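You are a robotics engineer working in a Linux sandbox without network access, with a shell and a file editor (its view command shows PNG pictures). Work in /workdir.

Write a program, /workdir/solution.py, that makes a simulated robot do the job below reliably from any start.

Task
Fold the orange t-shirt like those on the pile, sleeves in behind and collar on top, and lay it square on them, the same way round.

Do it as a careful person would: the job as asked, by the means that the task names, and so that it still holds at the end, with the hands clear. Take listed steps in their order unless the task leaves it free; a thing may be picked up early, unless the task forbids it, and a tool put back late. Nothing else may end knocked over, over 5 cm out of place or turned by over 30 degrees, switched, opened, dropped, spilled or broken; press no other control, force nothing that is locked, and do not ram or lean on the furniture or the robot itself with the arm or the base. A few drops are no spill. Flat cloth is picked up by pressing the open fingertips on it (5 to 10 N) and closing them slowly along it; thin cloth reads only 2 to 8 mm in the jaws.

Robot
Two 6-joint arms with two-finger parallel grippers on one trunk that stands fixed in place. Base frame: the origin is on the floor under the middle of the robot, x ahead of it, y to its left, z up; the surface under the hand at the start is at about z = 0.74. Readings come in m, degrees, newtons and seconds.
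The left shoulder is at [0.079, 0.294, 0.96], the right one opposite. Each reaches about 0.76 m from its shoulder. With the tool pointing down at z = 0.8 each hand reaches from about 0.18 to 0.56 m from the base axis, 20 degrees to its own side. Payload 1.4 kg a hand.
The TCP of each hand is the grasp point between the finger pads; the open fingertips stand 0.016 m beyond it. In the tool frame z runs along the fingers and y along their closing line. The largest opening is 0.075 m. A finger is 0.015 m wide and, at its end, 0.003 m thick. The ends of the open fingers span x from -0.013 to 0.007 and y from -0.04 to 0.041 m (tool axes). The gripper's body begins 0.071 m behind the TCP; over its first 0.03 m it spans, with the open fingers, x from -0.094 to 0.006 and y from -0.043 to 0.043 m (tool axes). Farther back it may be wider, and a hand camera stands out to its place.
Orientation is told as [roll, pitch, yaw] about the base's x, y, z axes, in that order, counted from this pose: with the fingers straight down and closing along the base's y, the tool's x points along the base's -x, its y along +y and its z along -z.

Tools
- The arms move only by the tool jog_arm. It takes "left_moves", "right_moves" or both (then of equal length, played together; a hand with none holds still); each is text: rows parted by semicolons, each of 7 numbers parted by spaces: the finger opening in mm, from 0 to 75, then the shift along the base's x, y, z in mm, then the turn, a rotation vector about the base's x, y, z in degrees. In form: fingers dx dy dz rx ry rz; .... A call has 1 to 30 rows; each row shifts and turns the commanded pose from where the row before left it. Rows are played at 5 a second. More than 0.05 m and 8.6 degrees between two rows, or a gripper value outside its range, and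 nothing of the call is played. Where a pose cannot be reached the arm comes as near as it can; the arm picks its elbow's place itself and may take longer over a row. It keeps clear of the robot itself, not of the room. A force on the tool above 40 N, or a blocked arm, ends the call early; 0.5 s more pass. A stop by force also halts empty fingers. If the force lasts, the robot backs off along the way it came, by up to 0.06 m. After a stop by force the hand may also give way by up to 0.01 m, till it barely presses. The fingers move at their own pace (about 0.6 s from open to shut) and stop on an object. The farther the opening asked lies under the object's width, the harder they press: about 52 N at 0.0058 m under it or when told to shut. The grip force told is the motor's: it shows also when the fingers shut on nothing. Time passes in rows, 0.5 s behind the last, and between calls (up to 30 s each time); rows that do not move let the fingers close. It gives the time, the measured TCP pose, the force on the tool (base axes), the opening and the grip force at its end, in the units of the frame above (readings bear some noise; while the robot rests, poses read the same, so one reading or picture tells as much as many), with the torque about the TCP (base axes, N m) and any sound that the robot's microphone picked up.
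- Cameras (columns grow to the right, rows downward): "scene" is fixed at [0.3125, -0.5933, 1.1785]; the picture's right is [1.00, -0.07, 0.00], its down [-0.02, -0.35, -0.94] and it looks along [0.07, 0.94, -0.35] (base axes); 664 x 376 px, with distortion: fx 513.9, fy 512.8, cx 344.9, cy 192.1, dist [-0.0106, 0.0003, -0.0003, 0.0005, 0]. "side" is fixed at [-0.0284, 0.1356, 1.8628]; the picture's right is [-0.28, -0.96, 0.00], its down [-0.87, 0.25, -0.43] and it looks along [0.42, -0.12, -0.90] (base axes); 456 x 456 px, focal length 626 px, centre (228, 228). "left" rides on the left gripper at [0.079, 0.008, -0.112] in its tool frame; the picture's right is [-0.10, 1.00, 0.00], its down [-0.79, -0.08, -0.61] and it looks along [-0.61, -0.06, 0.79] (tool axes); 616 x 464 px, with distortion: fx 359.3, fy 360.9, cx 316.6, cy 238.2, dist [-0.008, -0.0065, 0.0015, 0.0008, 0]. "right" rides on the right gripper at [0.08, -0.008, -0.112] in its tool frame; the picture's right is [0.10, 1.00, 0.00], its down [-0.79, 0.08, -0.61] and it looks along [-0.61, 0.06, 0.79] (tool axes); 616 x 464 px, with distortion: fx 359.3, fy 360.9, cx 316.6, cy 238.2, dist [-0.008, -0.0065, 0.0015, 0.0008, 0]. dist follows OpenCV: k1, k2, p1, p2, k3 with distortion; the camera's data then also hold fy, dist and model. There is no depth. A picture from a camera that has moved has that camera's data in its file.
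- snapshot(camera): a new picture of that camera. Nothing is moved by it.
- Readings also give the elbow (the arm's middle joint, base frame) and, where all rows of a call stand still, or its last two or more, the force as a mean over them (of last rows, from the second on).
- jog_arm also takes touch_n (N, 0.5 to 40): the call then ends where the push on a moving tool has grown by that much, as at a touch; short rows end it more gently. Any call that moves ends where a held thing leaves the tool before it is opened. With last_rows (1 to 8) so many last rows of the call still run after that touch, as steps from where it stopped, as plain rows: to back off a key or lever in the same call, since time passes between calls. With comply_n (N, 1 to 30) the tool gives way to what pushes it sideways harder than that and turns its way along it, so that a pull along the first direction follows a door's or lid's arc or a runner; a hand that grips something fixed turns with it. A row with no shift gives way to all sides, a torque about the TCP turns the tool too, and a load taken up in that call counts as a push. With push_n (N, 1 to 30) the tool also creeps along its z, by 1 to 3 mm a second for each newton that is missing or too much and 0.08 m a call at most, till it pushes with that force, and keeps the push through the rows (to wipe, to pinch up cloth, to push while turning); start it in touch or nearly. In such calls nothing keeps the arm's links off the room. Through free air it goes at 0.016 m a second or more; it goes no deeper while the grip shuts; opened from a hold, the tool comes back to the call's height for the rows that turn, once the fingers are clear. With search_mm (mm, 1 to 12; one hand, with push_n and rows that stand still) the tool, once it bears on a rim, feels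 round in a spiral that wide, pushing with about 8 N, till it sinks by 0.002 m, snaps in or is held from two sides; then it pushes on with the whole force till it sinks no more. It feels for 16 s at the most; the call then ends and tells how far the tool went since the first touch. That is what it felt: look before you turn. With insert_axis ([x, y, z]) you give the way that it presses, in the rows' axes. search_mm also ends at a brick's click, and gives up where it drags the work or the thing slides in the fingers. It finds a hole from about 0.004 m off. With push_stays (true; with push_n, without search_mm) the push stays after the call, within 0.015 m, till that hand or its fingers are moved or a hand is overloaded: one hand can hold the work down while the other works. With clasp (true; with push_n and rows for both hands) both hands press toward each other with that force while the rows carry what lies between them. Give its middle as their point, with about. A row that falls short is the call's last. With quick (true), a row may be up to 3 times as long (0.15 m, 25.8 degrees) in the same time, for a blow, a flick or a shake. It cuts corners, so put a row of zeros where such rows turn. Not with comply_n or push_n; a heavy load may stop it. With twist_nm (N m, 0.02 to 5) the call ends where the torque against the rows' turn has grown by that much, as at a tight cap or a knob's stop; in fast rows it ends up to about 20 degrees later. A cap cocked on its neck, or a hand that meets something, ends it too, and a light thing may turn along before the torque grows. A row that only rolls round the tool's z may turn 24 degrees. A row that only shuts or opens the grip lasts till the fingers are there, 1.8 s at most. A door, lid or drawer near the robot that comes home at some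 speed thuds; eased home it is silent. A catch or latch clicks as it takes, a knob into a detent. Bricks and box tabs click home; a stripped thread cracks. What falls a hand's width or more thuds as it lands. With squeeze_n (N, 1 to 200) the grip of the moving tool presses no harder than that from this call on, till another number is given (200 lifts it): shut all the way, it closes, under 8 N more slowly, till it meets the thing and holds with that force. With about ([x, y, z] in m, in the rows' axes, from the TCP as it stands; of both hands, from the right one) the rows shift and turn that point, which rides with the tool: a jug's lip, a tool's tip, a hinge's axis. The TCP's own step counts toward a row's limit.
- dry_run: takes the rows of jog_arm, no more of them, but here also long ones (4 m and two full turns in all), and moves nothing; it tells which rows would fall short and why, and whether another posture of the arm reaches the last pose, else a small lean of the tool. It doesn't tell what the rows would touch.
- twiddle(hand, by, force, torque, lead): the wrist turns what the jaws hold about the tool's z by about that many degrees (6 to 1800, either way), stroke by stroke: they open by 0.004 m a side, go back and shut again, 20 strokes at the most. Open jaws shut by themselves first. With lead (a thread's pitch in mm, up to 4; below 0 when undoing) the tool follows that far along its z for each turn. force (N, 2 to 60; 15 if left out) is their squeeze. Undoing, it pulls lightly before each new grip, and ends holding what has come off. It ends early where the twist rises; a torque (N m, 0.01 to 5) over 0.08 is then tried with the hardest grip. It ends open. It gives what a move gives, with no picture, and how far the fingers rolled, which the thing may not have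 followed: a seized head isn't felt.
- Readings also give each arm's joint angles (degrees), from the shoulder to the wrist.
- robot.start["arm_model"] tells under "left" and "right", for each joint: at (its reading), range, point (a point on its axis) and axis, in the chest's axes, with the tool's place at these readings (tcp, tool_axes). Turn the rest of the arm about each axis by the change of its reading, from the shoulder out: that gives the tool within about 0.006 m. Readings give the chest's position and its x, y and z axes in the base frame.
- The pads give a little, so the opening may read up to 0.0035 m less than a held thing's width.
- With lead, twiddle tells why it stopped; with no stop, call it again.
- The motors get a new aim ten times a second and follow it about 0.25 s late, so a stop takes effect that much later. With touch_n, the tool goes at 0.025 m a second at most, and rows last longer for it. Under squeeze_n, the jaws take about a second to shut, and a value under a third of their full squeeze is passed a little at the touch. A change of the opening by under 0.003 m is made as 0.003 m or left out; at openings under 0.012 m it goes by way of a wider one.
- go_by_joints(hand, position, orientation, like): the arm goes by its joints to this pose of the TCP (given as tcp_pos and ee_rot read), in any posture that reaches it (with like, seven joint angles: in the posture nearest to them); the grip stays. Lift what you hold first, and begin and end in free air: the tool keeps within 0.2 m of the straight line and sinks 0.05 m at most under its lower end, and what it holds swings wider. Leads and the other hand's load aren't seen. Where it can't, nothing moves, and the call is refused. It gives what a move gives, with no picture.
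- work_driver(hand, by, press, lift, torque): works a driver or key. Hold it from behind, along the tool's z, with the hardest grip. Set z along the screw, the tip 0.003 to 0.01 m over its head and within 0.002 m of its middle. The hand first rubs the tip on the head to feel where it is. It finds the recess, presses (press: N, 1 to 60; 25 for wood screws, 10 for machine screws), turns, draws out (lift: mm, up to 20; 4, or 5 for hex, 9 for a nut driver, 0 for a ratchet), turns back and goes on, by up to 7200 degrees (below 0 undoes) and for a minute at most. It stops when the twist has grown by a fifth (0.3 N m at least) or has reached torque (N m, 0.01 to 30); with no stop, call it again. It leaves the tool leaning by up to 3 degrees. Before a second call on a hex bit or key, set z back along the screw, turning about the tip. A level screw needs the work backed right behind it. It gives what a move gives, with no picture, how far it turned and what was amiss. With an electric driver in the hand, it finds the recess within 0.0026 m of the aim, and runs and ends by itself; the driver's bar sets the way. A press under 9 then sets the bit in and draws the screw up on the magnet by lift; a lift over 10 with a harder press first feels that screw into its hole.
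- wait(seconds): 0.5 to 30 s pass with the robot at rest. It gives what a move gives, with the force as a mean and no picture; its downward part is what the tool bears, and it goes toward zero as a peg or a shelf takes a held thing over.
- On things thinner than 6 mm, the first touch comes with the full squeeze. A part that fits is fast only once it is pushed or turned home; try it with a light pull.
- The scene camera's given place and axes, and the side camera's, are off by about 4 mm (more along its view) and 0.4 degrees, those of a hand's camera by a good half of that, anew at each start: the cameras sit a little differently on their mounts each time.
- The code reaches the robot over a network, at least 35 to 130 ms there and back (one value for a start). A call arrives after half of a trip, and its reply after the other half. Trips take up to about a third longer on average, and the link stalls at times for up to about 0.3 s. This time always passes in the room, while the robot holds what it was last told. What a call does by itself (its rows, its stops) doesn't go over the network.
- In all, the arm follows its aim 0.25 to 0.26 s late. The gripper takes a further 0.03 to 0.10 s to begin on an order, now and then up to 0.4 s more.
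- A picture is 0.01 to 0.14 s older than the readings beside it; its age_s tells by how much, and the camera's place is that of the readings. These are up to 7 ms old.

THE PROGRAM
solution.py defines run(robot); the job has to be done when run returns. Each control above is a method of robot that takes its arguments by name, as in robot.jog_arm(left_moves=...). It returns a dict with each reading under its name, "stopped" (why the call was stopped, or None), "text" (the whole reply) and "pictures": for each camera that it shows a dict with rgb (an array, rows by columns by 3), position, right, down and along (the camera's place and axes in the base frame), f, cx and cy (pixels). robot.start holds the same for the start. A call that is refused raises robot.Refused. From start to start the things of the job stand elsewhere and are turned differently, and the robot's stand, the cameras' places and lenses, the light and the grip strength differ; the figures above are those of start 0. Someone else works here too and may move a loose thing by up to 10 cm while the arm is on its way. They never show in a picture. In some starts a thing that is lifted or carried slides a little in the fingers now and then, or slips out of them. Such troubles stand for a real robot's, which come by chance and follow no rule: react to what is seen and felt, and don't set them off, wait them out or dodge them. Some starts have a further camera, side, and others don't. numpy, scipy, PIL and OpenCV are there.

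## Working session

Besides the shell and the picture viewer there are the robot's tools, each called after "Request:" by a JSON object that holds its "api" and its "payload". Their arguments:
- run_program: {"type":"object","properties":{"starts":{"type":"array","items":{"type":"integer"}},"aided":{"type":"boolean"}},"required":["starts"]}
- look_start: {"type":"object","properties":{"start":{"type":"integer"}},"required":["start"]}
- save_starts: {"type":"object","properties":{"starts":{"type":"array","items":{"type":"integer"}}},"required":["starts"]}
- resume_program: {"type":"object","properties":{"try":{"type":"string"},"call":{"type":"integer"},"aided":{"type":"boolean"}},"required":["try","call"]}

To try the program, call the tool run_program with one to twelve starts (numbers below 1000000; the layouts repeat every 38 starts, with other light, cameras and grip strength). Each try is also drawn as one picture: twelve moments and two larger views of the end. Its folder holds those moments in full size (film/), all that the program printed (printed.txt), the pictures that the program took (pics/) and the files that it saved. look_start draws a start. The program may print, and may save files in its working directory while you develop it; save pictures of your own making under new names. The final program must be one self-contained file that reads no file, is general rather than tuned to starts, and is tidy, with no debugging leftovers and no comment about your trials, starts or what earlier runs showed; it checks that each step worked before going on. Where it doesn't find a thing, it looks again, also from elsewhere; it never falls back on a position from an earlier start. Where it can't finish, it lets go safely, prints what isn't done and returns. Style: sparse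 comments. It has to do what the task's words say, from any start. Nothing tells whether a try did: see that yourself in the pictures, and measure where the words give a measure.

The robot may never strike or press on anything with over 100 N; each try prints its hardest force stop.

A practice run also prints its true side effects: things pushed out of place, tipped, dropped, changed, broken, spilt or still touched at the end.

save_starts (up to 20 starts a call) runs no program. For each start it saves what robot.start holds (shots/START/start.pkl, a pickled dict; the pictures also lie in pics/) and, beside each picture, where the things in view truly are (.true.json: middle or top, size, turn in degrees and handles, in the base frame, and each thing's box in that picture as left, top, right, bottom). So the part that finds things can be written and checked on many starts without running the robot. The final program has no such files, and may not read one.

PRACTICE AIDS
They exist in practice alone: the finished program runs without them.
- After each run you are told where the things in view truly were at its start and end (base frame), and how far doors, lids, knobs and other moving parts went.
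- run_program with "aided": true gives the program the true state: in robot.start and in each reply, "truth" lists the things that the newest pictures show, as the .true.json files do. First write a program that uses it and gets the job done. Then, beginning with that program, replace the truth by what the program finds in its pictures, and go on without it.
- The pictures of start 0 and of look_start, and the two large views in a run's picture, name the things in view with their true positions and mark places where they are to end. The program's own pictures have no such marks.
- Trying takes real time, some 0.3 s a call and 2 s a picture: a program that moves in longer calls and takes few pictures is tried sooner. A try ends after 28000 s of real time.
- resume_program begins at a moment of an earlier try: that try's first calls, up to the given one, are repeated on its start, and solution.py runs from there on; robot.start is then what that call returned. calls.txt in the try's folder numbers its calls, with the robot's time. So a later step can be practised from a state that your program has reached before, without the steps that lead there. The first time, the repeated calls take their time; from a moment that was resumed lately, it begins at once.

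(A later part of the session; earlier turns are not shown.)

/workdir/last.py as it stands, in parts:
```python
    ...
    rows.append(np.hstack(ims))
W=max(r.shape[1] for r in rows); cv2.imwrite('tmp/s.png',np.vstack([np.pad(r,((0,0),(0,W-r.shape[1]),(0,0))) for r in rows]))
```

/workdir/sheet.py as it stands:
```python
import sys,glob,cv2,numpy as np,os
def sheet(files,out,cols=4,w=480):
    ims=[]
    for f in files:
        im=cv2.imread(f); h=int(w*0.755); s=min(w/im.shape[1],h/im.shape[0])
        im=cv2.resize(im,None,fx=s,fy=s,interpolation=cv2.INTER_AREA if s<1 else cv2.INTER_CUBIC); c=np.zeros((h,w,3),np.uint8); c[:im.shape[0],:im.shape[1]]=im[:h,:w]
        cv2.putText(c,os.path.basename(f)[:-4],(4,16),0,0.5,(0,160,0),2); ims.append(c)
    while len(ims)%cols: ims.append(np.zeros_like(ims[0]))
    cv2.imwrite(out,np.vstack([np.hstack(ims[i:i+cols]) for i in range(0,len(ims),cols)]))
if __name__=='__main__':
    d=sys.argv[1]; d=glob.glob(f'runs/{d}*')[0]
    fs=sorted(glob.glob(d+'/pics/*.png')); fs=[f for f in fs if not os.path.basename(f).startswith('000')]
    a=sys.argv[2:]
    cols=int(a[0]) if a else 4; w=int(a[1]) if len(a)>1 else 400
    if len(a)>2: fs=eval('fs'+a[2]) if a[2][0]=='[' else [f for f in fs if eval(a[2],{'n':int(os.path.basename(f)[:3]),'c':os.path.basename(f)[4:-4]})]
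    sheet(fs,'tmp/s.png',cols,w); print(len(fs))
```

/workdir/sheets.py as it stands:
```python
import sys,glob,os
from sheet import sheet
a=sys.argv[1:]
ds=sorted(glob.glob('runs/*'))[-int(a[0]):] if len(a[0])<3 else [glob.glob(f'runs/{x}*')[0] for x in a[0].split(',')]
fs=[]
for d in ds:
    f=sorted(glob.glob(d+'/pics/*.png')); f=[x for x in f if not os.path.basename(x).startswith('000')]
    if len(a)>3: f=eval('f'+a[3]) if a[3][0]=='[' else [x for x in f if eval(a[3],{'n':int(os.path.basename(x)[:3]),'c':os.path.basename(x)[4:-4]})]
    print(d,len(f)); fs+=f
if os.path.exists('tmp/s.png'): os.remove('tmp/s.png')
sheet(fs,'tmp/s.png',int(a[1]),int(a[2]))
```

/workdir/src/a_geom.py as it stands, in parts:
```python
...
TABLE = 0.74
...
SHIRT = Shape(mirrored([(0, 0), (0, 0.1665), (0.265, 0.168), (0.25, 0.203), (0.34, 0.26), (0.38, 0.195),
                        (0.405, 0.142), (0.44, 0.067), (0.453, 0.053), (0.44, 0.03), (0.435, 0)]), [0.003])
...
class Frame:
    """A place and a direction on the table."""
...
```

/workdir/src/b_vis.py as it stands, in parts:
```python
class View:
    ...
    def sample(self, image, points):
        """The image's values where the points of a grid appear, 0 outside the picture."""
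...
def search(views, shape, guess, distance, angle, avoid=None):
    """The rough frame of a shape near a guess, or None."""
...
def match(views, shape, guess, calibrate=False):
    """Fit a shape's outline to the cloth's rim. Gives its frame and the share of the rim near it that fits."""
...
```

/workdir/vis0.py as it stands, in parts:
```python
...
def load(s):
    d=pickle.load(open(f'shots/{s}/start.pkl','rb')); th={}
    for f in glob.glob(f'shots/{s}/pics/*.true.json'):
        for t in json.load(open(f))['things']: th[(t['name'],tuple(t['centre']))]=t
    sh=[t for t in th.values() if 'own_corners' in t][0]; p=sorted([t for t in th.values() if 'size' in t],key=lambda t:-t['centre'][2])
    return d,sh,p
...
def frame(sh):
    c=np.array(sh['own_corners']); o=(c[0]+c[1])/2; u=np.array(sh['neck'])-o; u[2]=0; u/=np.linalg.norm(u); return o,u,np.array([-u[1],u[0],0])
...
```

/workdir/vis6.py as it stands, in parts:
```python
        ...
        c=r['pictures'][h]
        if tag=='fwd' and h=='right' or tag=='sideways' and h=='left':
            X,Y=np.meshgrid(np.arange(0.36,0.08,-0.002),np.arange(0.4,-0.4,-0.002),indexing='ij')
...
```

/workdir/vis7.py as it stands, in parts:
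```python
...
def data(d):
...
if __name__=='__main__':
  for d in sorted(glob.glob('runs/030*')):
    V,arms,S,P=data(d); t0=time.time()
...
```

View /workdir/start0/pics/000_side.png

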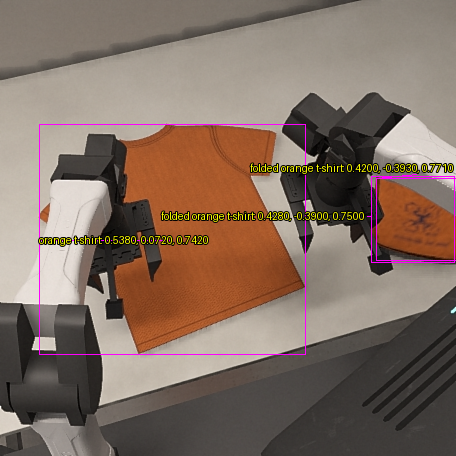

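View /workdir/start0/pics/000_scene.png

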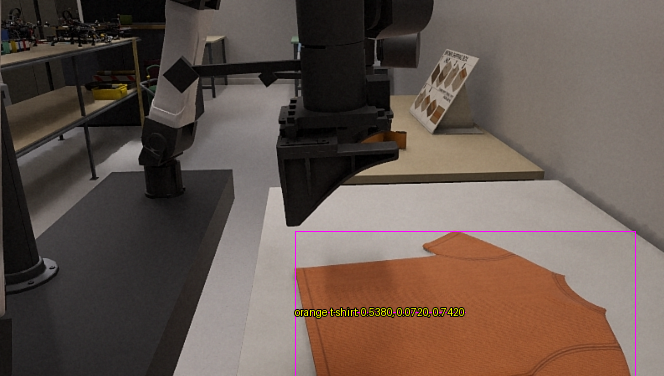

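```bash
cd /workdir; cat vis0.py | head -30; cat > tmp/t.py <<'E'
import sys; sys.path.insert(0,'.')
from vis0 import *
for s in range(38):
    d,sh,p=load(s); o,u,v=frame(sh); c=np.array(sh['own_corners'])
    a=None
    if p:
        t=max(p,key=lambda t:t['centre'][2]); a=(np.round(t['centre'][:2],2).tolist(),round(t['yaw']+90))
    print(s,'xmin %.3f'%min(c[0,0],c[1,0]),o[:2].round(2),round(np.degrees(np.arctan2(u[1],u[0]))),a,'side' in d['pictures'])
E
python3 tmp/t.py
```

```text
import pickle, json, glob, numpy as np, cv2
from scipy.spatial.transform import Rotation as Rot
def load(s):
    d=pickle.load(open(f'shots/{s}/start.pkl','rb')); th={}
    for f in glob.glob(f'shots/{s}/pics/*.true.json'):
        for t in json.load(open(f))['things']: th[(t['name'],tuple(t['centre']))]=t
    sh=[t for t in th.values() if 'own_corners' in t][0]; p=sorted([t for t in th.values() if 'size' in t],key=lambda t:-t['centre'][2])
    return d,sh,p
def proj(c,P):
    R=np.array([c['right'],c['down'],c['along']]); q=(P-np.array(c['position']))@R.T
    x=q[...,0]/q[...,2]; y=q[...,1]/q[...,2]
    if 'dist' in c:
        k1,k2,p1,p2,k3=c['dist']; r2=x*x+y*y; k=1+k1*r2+k2*r2*r2+k3*r2**3
        x,y=x*k+2*p1*x*y+p2*(r2+2*x*x),y*k+p1*(r2+2*y*y)+2*p2*x*y
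    return np.stack([c['f']*x+c['cx'],c.get('fy',c['f'])*y+c['cy']],-1)
def frame(sh):
    c=np.array(sh['own_corners']); o=(c[0]+c[1])/2; u=np.array(sh['neck'])-o; u[2]=0; u/=np.linalg.norm(u); return o,u,np.array([-u[1],u[0],0])
if __name__=='__main__':
    U,V=np.meshgrid(np.arange(0.5,-0.05,-0.001),np.arange(0.33,-0.33,-0.001),indexing='ij')
    acc=[];ims=[]
    for s in range(38):
        d,sh,p=load(s); o,u,v=frame(sh)
        P=o+U[...,None]*u+V[...,None]*v
        c=d['pictures']['side']; px=proj(c,P).astype(np.float32)
        im=cv2.remap(c['rgb'],px[...,0],px[...,1],cv2.INTER_LINEAR); acc.append(im)
        if s<3: print((np.array(sh['own_corners'])-o)@np.array([u,v]).T)
    acc=np.array(acc).astype(float); w=(acc[...,0]>90)*1.0
    m=(acc*w[...,None]).sum(0)/(w.sum(0)[...,None]+1e-6)
    m=np.ascontiguousarray(m.astype(np.uint8)[...,::-1]); m=cv2.resize(m,None,fx=1.6,fy=1.6)
    for a in np.arange(-0.3,0.31,0.05): x=int((0.33-a)*1600); cv2.line(m,(x,0),(x,2000),(90,60,0),1); cv2.putText(m,f'{a:.2f}',(x,12),0,0.4,(0,0,0))
0 xmin 0.289 [0.31 0.05] 6 ([0.42, -0.39], -28) True
1 xmin 0.257 [0.29 0.07] 10 ([0.42, -0.3], -15) True
2 xmin 0.287 [ 0.29 -0.03] 2 ([0.47, -0.49], -5) True
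3 xmin 0.189 [ 0.2  -0.02] -4 ([0.4, -0.51], 2) True
4 xmin 0.299 [ 0.31 -0.01] 3 ([0.45, -0.44], -1) True
5 xmin 0.234 [ 0.25 -0.01] -6 ([0.47, -0.45], 1) True
6 xmin 0.277 [ 0.32 -0.16] 16 ([0.51, -0.57], -24) True
7 xmin 0.254 [ 0.3  -0.15] 16 ([0.5, -0.57], 15) True
8 xmin 0.211 [ 0.27 -0.06] 21 ([0.48, -0.46], -28) True
9 xmin 0.257 [0.28 0.02] -10 ([0.42, -0.48], 19) True
10 xmin 0.246 [ 0.28 -0.02] -10 None True
11 xmin 0.263 [0.31 0.05] 16 None True
12 xmin 0.245 [ 0.25 -0.03] 2 ([0.49, -0.5], 2) True
13 xmin 0.237 [0.24 0.1 ] 2 ([0.47, -0.34], 11) True
14 xmin 0.223 [ 0.22 -0.12] 0 ([0.44, -0.55], 24) True
15 xmin 0.188 [0.21 0.04] 6 ([0.38, -0.42], -21) True
16 xmin 0.206 [0.24 0.13] -11 ([0.42, -0.42], 2) True
17 xmin 0.191 [0.19 0.  ] -1 ([0.49, -0.48], 27) True
18 xmin 0.302 [ 0.3  -0.07] 0 ([0.45, -0.46], -3) True
19 xmin 0.214 [0.25 0.06] 13 ([0.4, -0.34], 3) True
20 xmin 0.200 [ 0.23 -0.08] -10 ([0.42, -0.55], -12) True
21 xmin 0.236 [ 0.24 -0.08] 3 ([0.33, -0.47], -8) True
22 xmin 0.264 [0.28 0.  ] -5 ([0.51, -0.47], 0) True
23 xmin 0.288 [ 0.3  -0.05] 3 ([0.41, -0.42], -13) True
24 xmin 0.281 [ 0.3 -0.1] 7 ([0.45, -0.49], -19) True
25 xmin 0.232 [ 0.25 -0.05] 5 ([0.36, -0.41], -1) True
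26 xmin 0.264 [ 0.27 -0.07] 3 ([0.38, -0.43], 7) True
27 xmin 0.174 [ 0.21 -0.07] 12 ([0.3, -0.48], 4) True
28 xmin 0.246 [ 0.27 -0.05] 7 ([0.42, -0.51], 2) True
29 xmin 0.258 [ 0.26 -0.05] 2 ([0.47, -0.44], 15) True
30 xmin 0.236 [ 0.26 -0.02] 9 ([0.46, -0.42], 24) True
31 xmin 0.252 [0.27 0.05] 7 ([0.44, -0.38], 15) True
32 xmin 0.197 [ 0.22 -0.08] -7 ([0.43, -0.52], 26) True
33 xmin 0.225 [ 0.26 -0.06] -11 ([0.43, -0.6], 15) True
34 xmin 0.273 [ 0.29 -0.05] 6 None True
35 xmin 0.199 [0.21 0.01] 4 ([0.35, -0.38], 28) True
36 xmin 0.186 [0.2  0.04] -5 ([0.38, -0.46], -2) True
37 xmin 0.297 [0.32 0.09] 8 ([0.45, -0.3], -9) True
```

```bash
cd /workdir; ls runs/029_start33 runs/029_start33/film runs/029_start33/pics; cat runs/029_start33/log.txt | cut -c1-200 | tail -32
```

```text
runs/029_start33:
calls.txt
film
film.png
log.txt
pics
printed.txt
solution.py

runs/029_start33/film:
00_78s.png
01_90s.png
02_95s.png
03_106s.png
04_114s.png
05_114s.png
06_129s.png
07_137s.png
08_149s.png
09_155s.png
10_158s.png
11_165s.png

runs/029_start33/pics:
094_scene.json
094_scene.png
095_scene.json
095_scene.png
096_side.json
096_side.png
106_side.json
106_side.png
108_right.json
108_right.png
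116_right.json
116_right.png
120_scene.json
120_scene.png
121_right.json
121_right.png
123_scene.json
123_scene.png
124_right.json
124_right.png
126_scene.json
126_scene.png
127_right.json
127_right.png
129_scene.json
129_scene.png
130_right.json
130_right.png
133_right.json
133_right.png
135_side.json
135_side.png
136_scene.json
136_scene.png
  TRUTH {'name': 'orange t-shirt', 'centre': [0.334, -0.016, 0.754], 'corners': [[0.219, -0.089, 0.749], [0.425, -0.106, 0.755], [0.43, 0.073, 0.758], [0.22, 0.059, 0.75]], 'top_z': 0.78, 'own_corners
rect 0.3258683681488037 -0.00979246199131012 178.69806671142578 0.21594423813808425 0.20135710458756392
start 36 [ 0.5571863  -0.26915901  0.74      ] -62.22872694534791
open t=116.0 right cmd [ 0.2964 -0.369   0.9171] got [0.2966, -0.3688, 0.9172] rot [0.2, 0.1, 1.1] F [-1.4, 1.0, -1.4] w 0.0752 gf 0.0 
over t=118.6 right cmd [ 0.3251 -0.0127  0.836 ] got [0.3272, -0.0136, 0.8448] rot [0.0, -2.4, 72.2] F [-2.6, -2.9, -0.5] w 0.0752 gf 0.1 
over t=119.9 right cmd [ 0.3251 -0.0127  0.791 ] got [0.3272, -0.0114, 0.8061] rot [0.3, -1.5, 73.5] F [0.0, 0.2, 2.0] w 0.0752 gf 0.2 
press t=122.7 right cmd [ 0.3251 -0.0127  0.7374] got [0.3298, -0.0084, 0.7665] rot [0.0, -2.0, 73.7] F [-0.4, -0.4, 9.1] w 0.0748 gf 0.2 
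slide t=129.3 right cmd [ 0.5539 -0.2675  0.7339] got [0.5524, -0.2552, 0.7645] rot [3.7, -1.8, -35.0] F [-10.3, 1.2, 6.1] w 0.0748 gf 0.1 
lift t=131.1 right cmd [ 0.5539 -0.2675  0.8359] got [0.5584, -0.264, 0.8275] rot [2.3, -2.6, -35.8] F [0.7, 1.2, -2.0] w 0.0752 gf 0.1 
park t=133.2 right cmd [ 0.3  -0.37  0.92] got [0.3085, -0.3696, 0.9221] rot [-0.3, -1.1, -3.7] F [1.9, 0.2, 2.0] w 0.0752 gf 0.0 
  TRUTH {'name': 'orange t-shirt', 'centre': [0.538, -0.251, 0.753], 'corners': [[0.429, -0.318, 0.753], [0.599, -0.365, 0.757], [0.637, -0.156, 0.751], [0.495, -0.12, 0.75]], 'top_z': 0.778, 'own_cor
rect 0.5462133884429932 -0.23861117660999298 76.50426483154297 0.2129917161943039 0.20108969313718073
hover t=135.7 right cmd [ 0.5949 -0.3586  0.8029] got [0.5967, -0.3668, 0.8107] rot [14.4, -24.3, 23.9] F [-6.1, 1.1, 0.3] w 0.0368 gf 0.1 
corner [ 0.6056142  -0.35984048  0.74      ] [ 0.56307554 -0.35412444  0.74      ]
above t=137.3 right cmd [ 0.5524 -0.3528  0.7873] got [0.5495, -0.3566, 0.7879] rot [15.7, -23.0, 23.8] F [3.2, -1.3, -0.3] w 0.0368 gf 0.1 
settle t=138.1 right cmd [ 0.5553 -0.3489  0.7873] got [0.5588, -0.357, 0.8004] rot [14.0, -25.0, 24.7] F [-8.7, 1.9, 0.3] w 0.0368 gf 0.0 
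settle t=139.0 right cmd [ 0.5483 -0.3444  0.7873] got [0.5501, -0.3506, 0.7919] rot [15.1, -23.7, 24.7] F [4.1, -1.4, 0.0] w 0.0368 gf 0.0 
settle t=139.8 right cmd [ 0.5505 -0.3465  0.7873] got [0.5493, -0.3505, 0.7907] rot [15.2, -23.6, 24.6] F [-3.5, 0.4, -0.9] w 0.0368 gf 0.0 
settle t=140.7 right cmd [ 0.5535 -0.3487  0.7873] got [0.5548, -0.3525, 0.7949] rot [14.6, -24.4, 24.8] F [-7.0, 0.9, 0.8] w 0.0368 gf 0.0 
down t=143.7 right cmd [ 0.5535 -0.3487  0.7353] got [0.5615, -0.3533, 0.7597] rot [14.2, -25.2, 25.1] F [-0.1, -0.2, 2.9] w 0.0368 gf 0.2 
close t=146.4 right cmd [ 0.5456 -0.3325  0.7309] got [0.5595, -0.3423, 0.7591] rot [15.5, -27.0, 24.2] F [3.5, -3.3, 7.6] w 0.0068 gf 18.6 
off [-0.05297868  0.0461504   0.        ]
tow t=149.4 right cmd [ 0.5508 -0.4689  0.8153] got [0.5465, -0.4686, 0.8166] rot [21.1, -26.5, 10.3] F [-6.2, 3.2, -0.5] w 0.0064 gf 17.3 
tow t=152.2 right cmd [ 0.4932 -0.5787  0.815 ] got [0.4999, -0.5806, 0.8246] rot [26.2, -27.3, -13.5] F [-0.5, 2.6, -0.6] w 0.0064 gf 16.7 
tow t=155.1 right cmd [ 0.3926 -0.6381  0.8153] got [0.4016, -0.6371, 0.8285] rot [32.6, -12.8, -36.4] F [-5.0, 9.0, 0.0] w 0.0064 gf 16.1 
tow t=157.4 right cmd [ 0.3529 -0.6912  0.8099] got [0.3674, -0.6718, 0.8133] rot [21.9, -11.0, -37.0] F [0.8, 1.9, 1.5] w 0.0064 gf 17.1 
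off t=160.4 right cmd [ 0.3383 -0.7104  0.9005] got [0.3439, -0.7121, 0.8938] rot [-3.3, -12.9, -36.2] F [-2.2, 2.7, -2.5] w 0.0256 gf 0.1 
look t=162.4 right cmd [ 0.3987 -0.6009  0.9557] got [0.4026, -0.6036, 0.9451] rot [-3.6, -4.2, 11.1] F [0.2, 0.2, -1.8] w 0.0748 gf 0.0 
away t=165.2 right cmd [ 0.3  -0.2   0.98] got [0.3049, -0.2038, 0.981] rot [0.1, -0.7, 1.6] F [-0.2, -0.1, -0.2] w 0.0748 gf 0.0 
  TRUTH {'name': 'orange t-shirt', 'centre': [0.438, -0.604, 0.794], 'corners': [[0.329, -0.553, 0.791], [0.38, -0.713, 0.789], [0.543, -0.677, 0.794], [0.53, -0.493, 0.778]], 'top_z': 0.821, 'own_cor
```

```bash
cd /workdir; cat > tmp/t.py <<'E'
import sys; sys.path.insert(0,'.')
from vis7 import *
ims=[]
for d in sorted(glob.glob('runs/030*')):
    V,arms,S,P=data(d)
    g=search([V['start','l'],V['start','r'],V['scene'],V['side']],SHIRT,Frame(np.array([0.27,0,0]),0),0.3,45)
    f,q=match([V['sideways',h] for h in 'lr'],SHIRT,g,True)
    X,Y=np.meshgrid(np.arange(0.36,0.08,-0.002),np.arange(0.35,-0.35,-0.002),indexing='ij')
    Pt=np.stack([X,Y,X*0+TABLE],-1)
    row=np.hstack([v.sample(v.rgb,Pt) for v in (V['sideways','l'],V['sideways','r'],V['scene'],V['side'])])[...,::-1].copy()
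    cv2.putText(row,d[14:],(4,14),0,0.5,(0,255,0),1)
    for x in (0.15,0.2,0.25,0.3): cv2.line(row,(0,int((0.36-x)/0.002)),(10,int((0.36-x)/0.002)),(255,255,0),1)
    ims.append(row)
cv2.imwrite('tmp/s.png',np.vstack(ims))
E
python3 tmp/t.py
```

```text
(no output)
```

View /workdir/tmp/s.png

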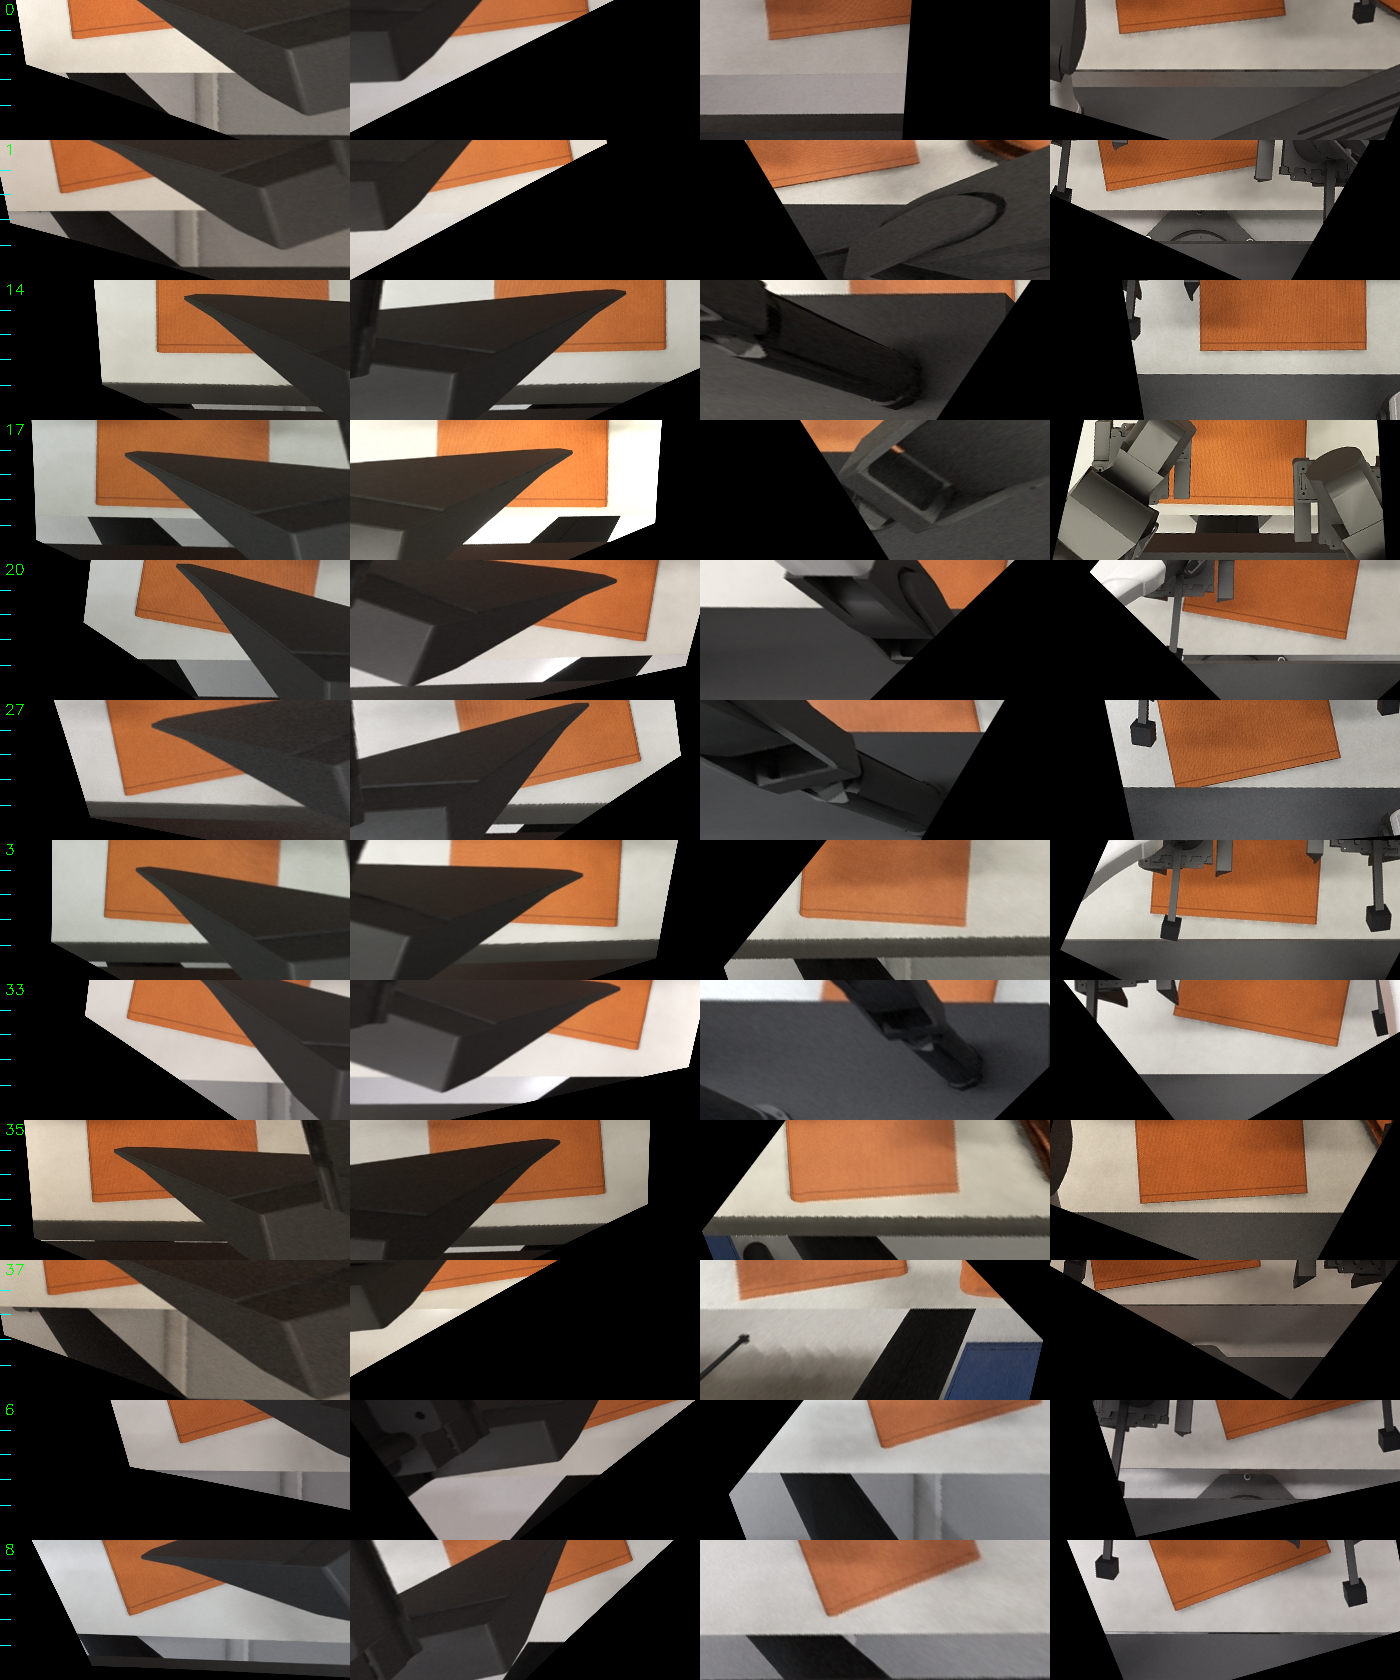

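```bash
cd /workdir; for r in 022 023 025 027 028 029; do echo "== $r"; tail -8 runs/${r}_*/solution.py | cut -c1-170; done; python3 - <<'E'
import cv2,glob,numpy as np
rows=[]
for r in ('025','027','029'):
    d=glob.glob(f'runs/{r}_*')[0]; fs=sorted(glob.glob(d+'/film/*.png'))[-5:]
    ims=[cv2.imread(f) for f in fs]; print(ims[0].shape)
    rows.append(np.hstack([cv2.resize(i,(380,int(380*i.shape[0]/i.shape[1]))) for i in ims]))
cv2.imwrite('tmp/s.png',np.vstack(rows))
E
```

```text
== 022
    b.play({h:path[9:]+path[-1:]},'haul'); b.snap('scene',h)
    b.play({h:[at(end,0.012,roll,10),at(end-0.004,0.014,roll,18),at(end-0.01,0.015,roll,24),at(end-0.02,0.015,roll,26),at(end-0.035,0.015,roll*0.7,26),at(end-0.05,0.02,ro
    b.go('away',step=0.045,**{h:([0.3,-0.5,0.98],ori(0))}); truth(b); b.snap('scene')
V=dict()
def main(robot):
    b=B(robot); K=reachers(robot)
    o,u,v,L=packet(b); pc,pyaw=pile(b)
    haul(b,K,o,u,v,L,pc,pyaw,**V)
== 023
        b.play({h:p[a:c] for h,p in paths.items()},'arc'); b.snap('scene')
    b.go('apart',step=0.045,**{HAND[sg]:(o+0.1*u+sg*0.2*v+UP*0.16,ori(-sg*45)) for sg in(-1,1)})
    park(b,-1,1); truth(b); b.snap('scene')
V=dict()
def main(robot):
    b=B(robot); K=reachers(robot)
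    o,u,v=strip(b)
    half3(b,K,o,u,v,**V)
== 025
V=dict()
def main(robot):
    b=B(robot); K=reachers(robot)
    o,u,v,L=packet(b); c=o+u*L/2; h='left'
    b.go('open',n=2,left=(None,None,75))
    p=np.array([0.44,0.1,Z])
    shove(b,h,K[h],c,p,-25,-25,**V); park(b,1); truth(b)
    shove(b,h,K[h],p,p,45,-90,**V); park(b,1); truth(b); b.snap('scene')
== 027
    b.play({h:[pose(p0+(p1-p0)*s,yaw0+(yaw1-yaw0)*s,d) for s in list(np.arange(1,n+1)/n)+[1]]},'slide')
    b.go('lift',step=0.02,**{h:pose(p1,yaw1,0.08)})
def main(robot):
    b=B(robot); K=reachers(robot); truth(b)
    c=np.array(shirt(b.last)['centre']); h='right'
    b.go('open',n=2,right=(None,None,75))
    shove2(b,h,K[h],c,c,0,30,0.782); b.go('away',step=0.045,right=([0.3,-0.5,0.98],ori(0))); truth(b); b.snap('scene')
    shove2(b,h,K[h],c,c+[0,0.03,0],0,0,0.782); b.go('away',step=0.045,right=([0.3,-0.5,0.98],ori(0))); truth(b); b.snap('scene')
== 028
    b.go('lift',step=0.02,**{h:pose(p1,yaw1,0.08)})
def piles(b): log([(t["centre"],t.get("yaw"),t.get("corners")) for t in b.last["truth"]+b.r.snapshot(camera="scene")["truth"] ][-3:])
def main(robot):
    b=B(robot); K=reachers(robot); truth(b)
    c=np.array(shirt(b.last)['centre']); h='right'
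    b.go('open',n=2,right=(None,None,75))
    shove2(b,h,K[h],c,c,0,30,0.782); b.go('away',step=0.045,right=([0.3,-0.5,0.98],ori(0))); b.snap("side"); piles(b)
    shove2(b,h,K[h],c,c+[0,0.03,0],0,0,0.782); b.go('away',step=0.045,right=([0.3,-0.5,0.98],ori(0))); b.snap("side"); piles(b)
== 029
    shove(b,h,k,c,m,20-spin*0.55,20+spin*0.55); park(b,-1)
    return C[:n+1],m,want
V=dict()
def main(robot):
    b=B(robot); K=reachers(robot); b.snap('scene'); pc,pyaw=np.array([0.432,-0.594,0.771]),14
    C,m,want=fetch(b,K,pc,pyaw,**V)
    c,yaw=rectfit(b,m,want)
    tow(b,K,pc,pyaw,C,c,yaw,**V)
(400, 640, 3)
(400, 640, 3)
(400, 640, 3)
```

View /workdir/runs/029_start33/film.png

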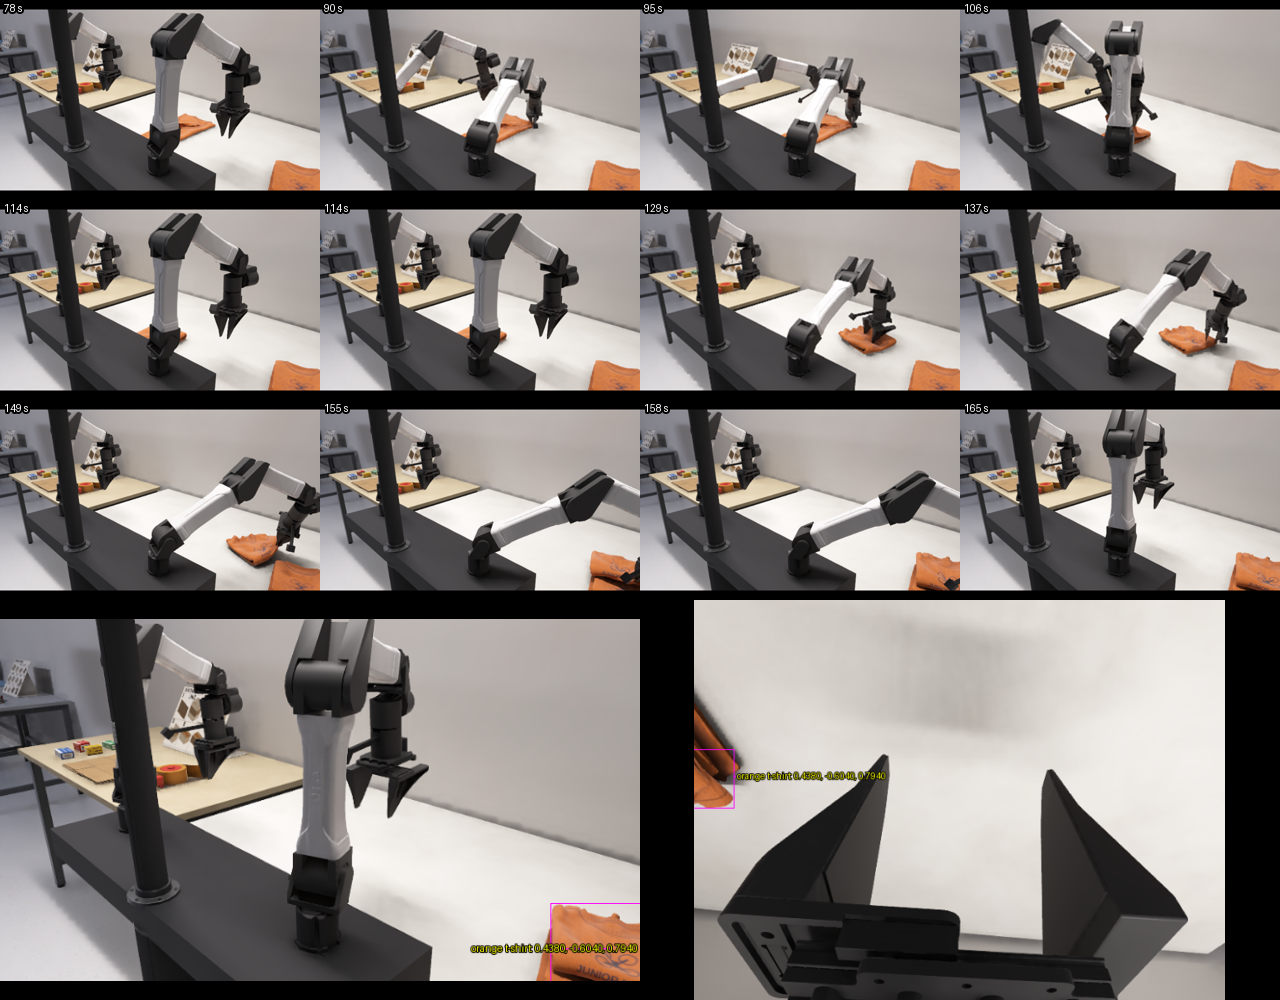

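```bash
cd /workdir; python3 sheets.py 022,029 5 330 '[-10:]'
```

```text
runs/022_start1 10
runs/029_start33 10
```

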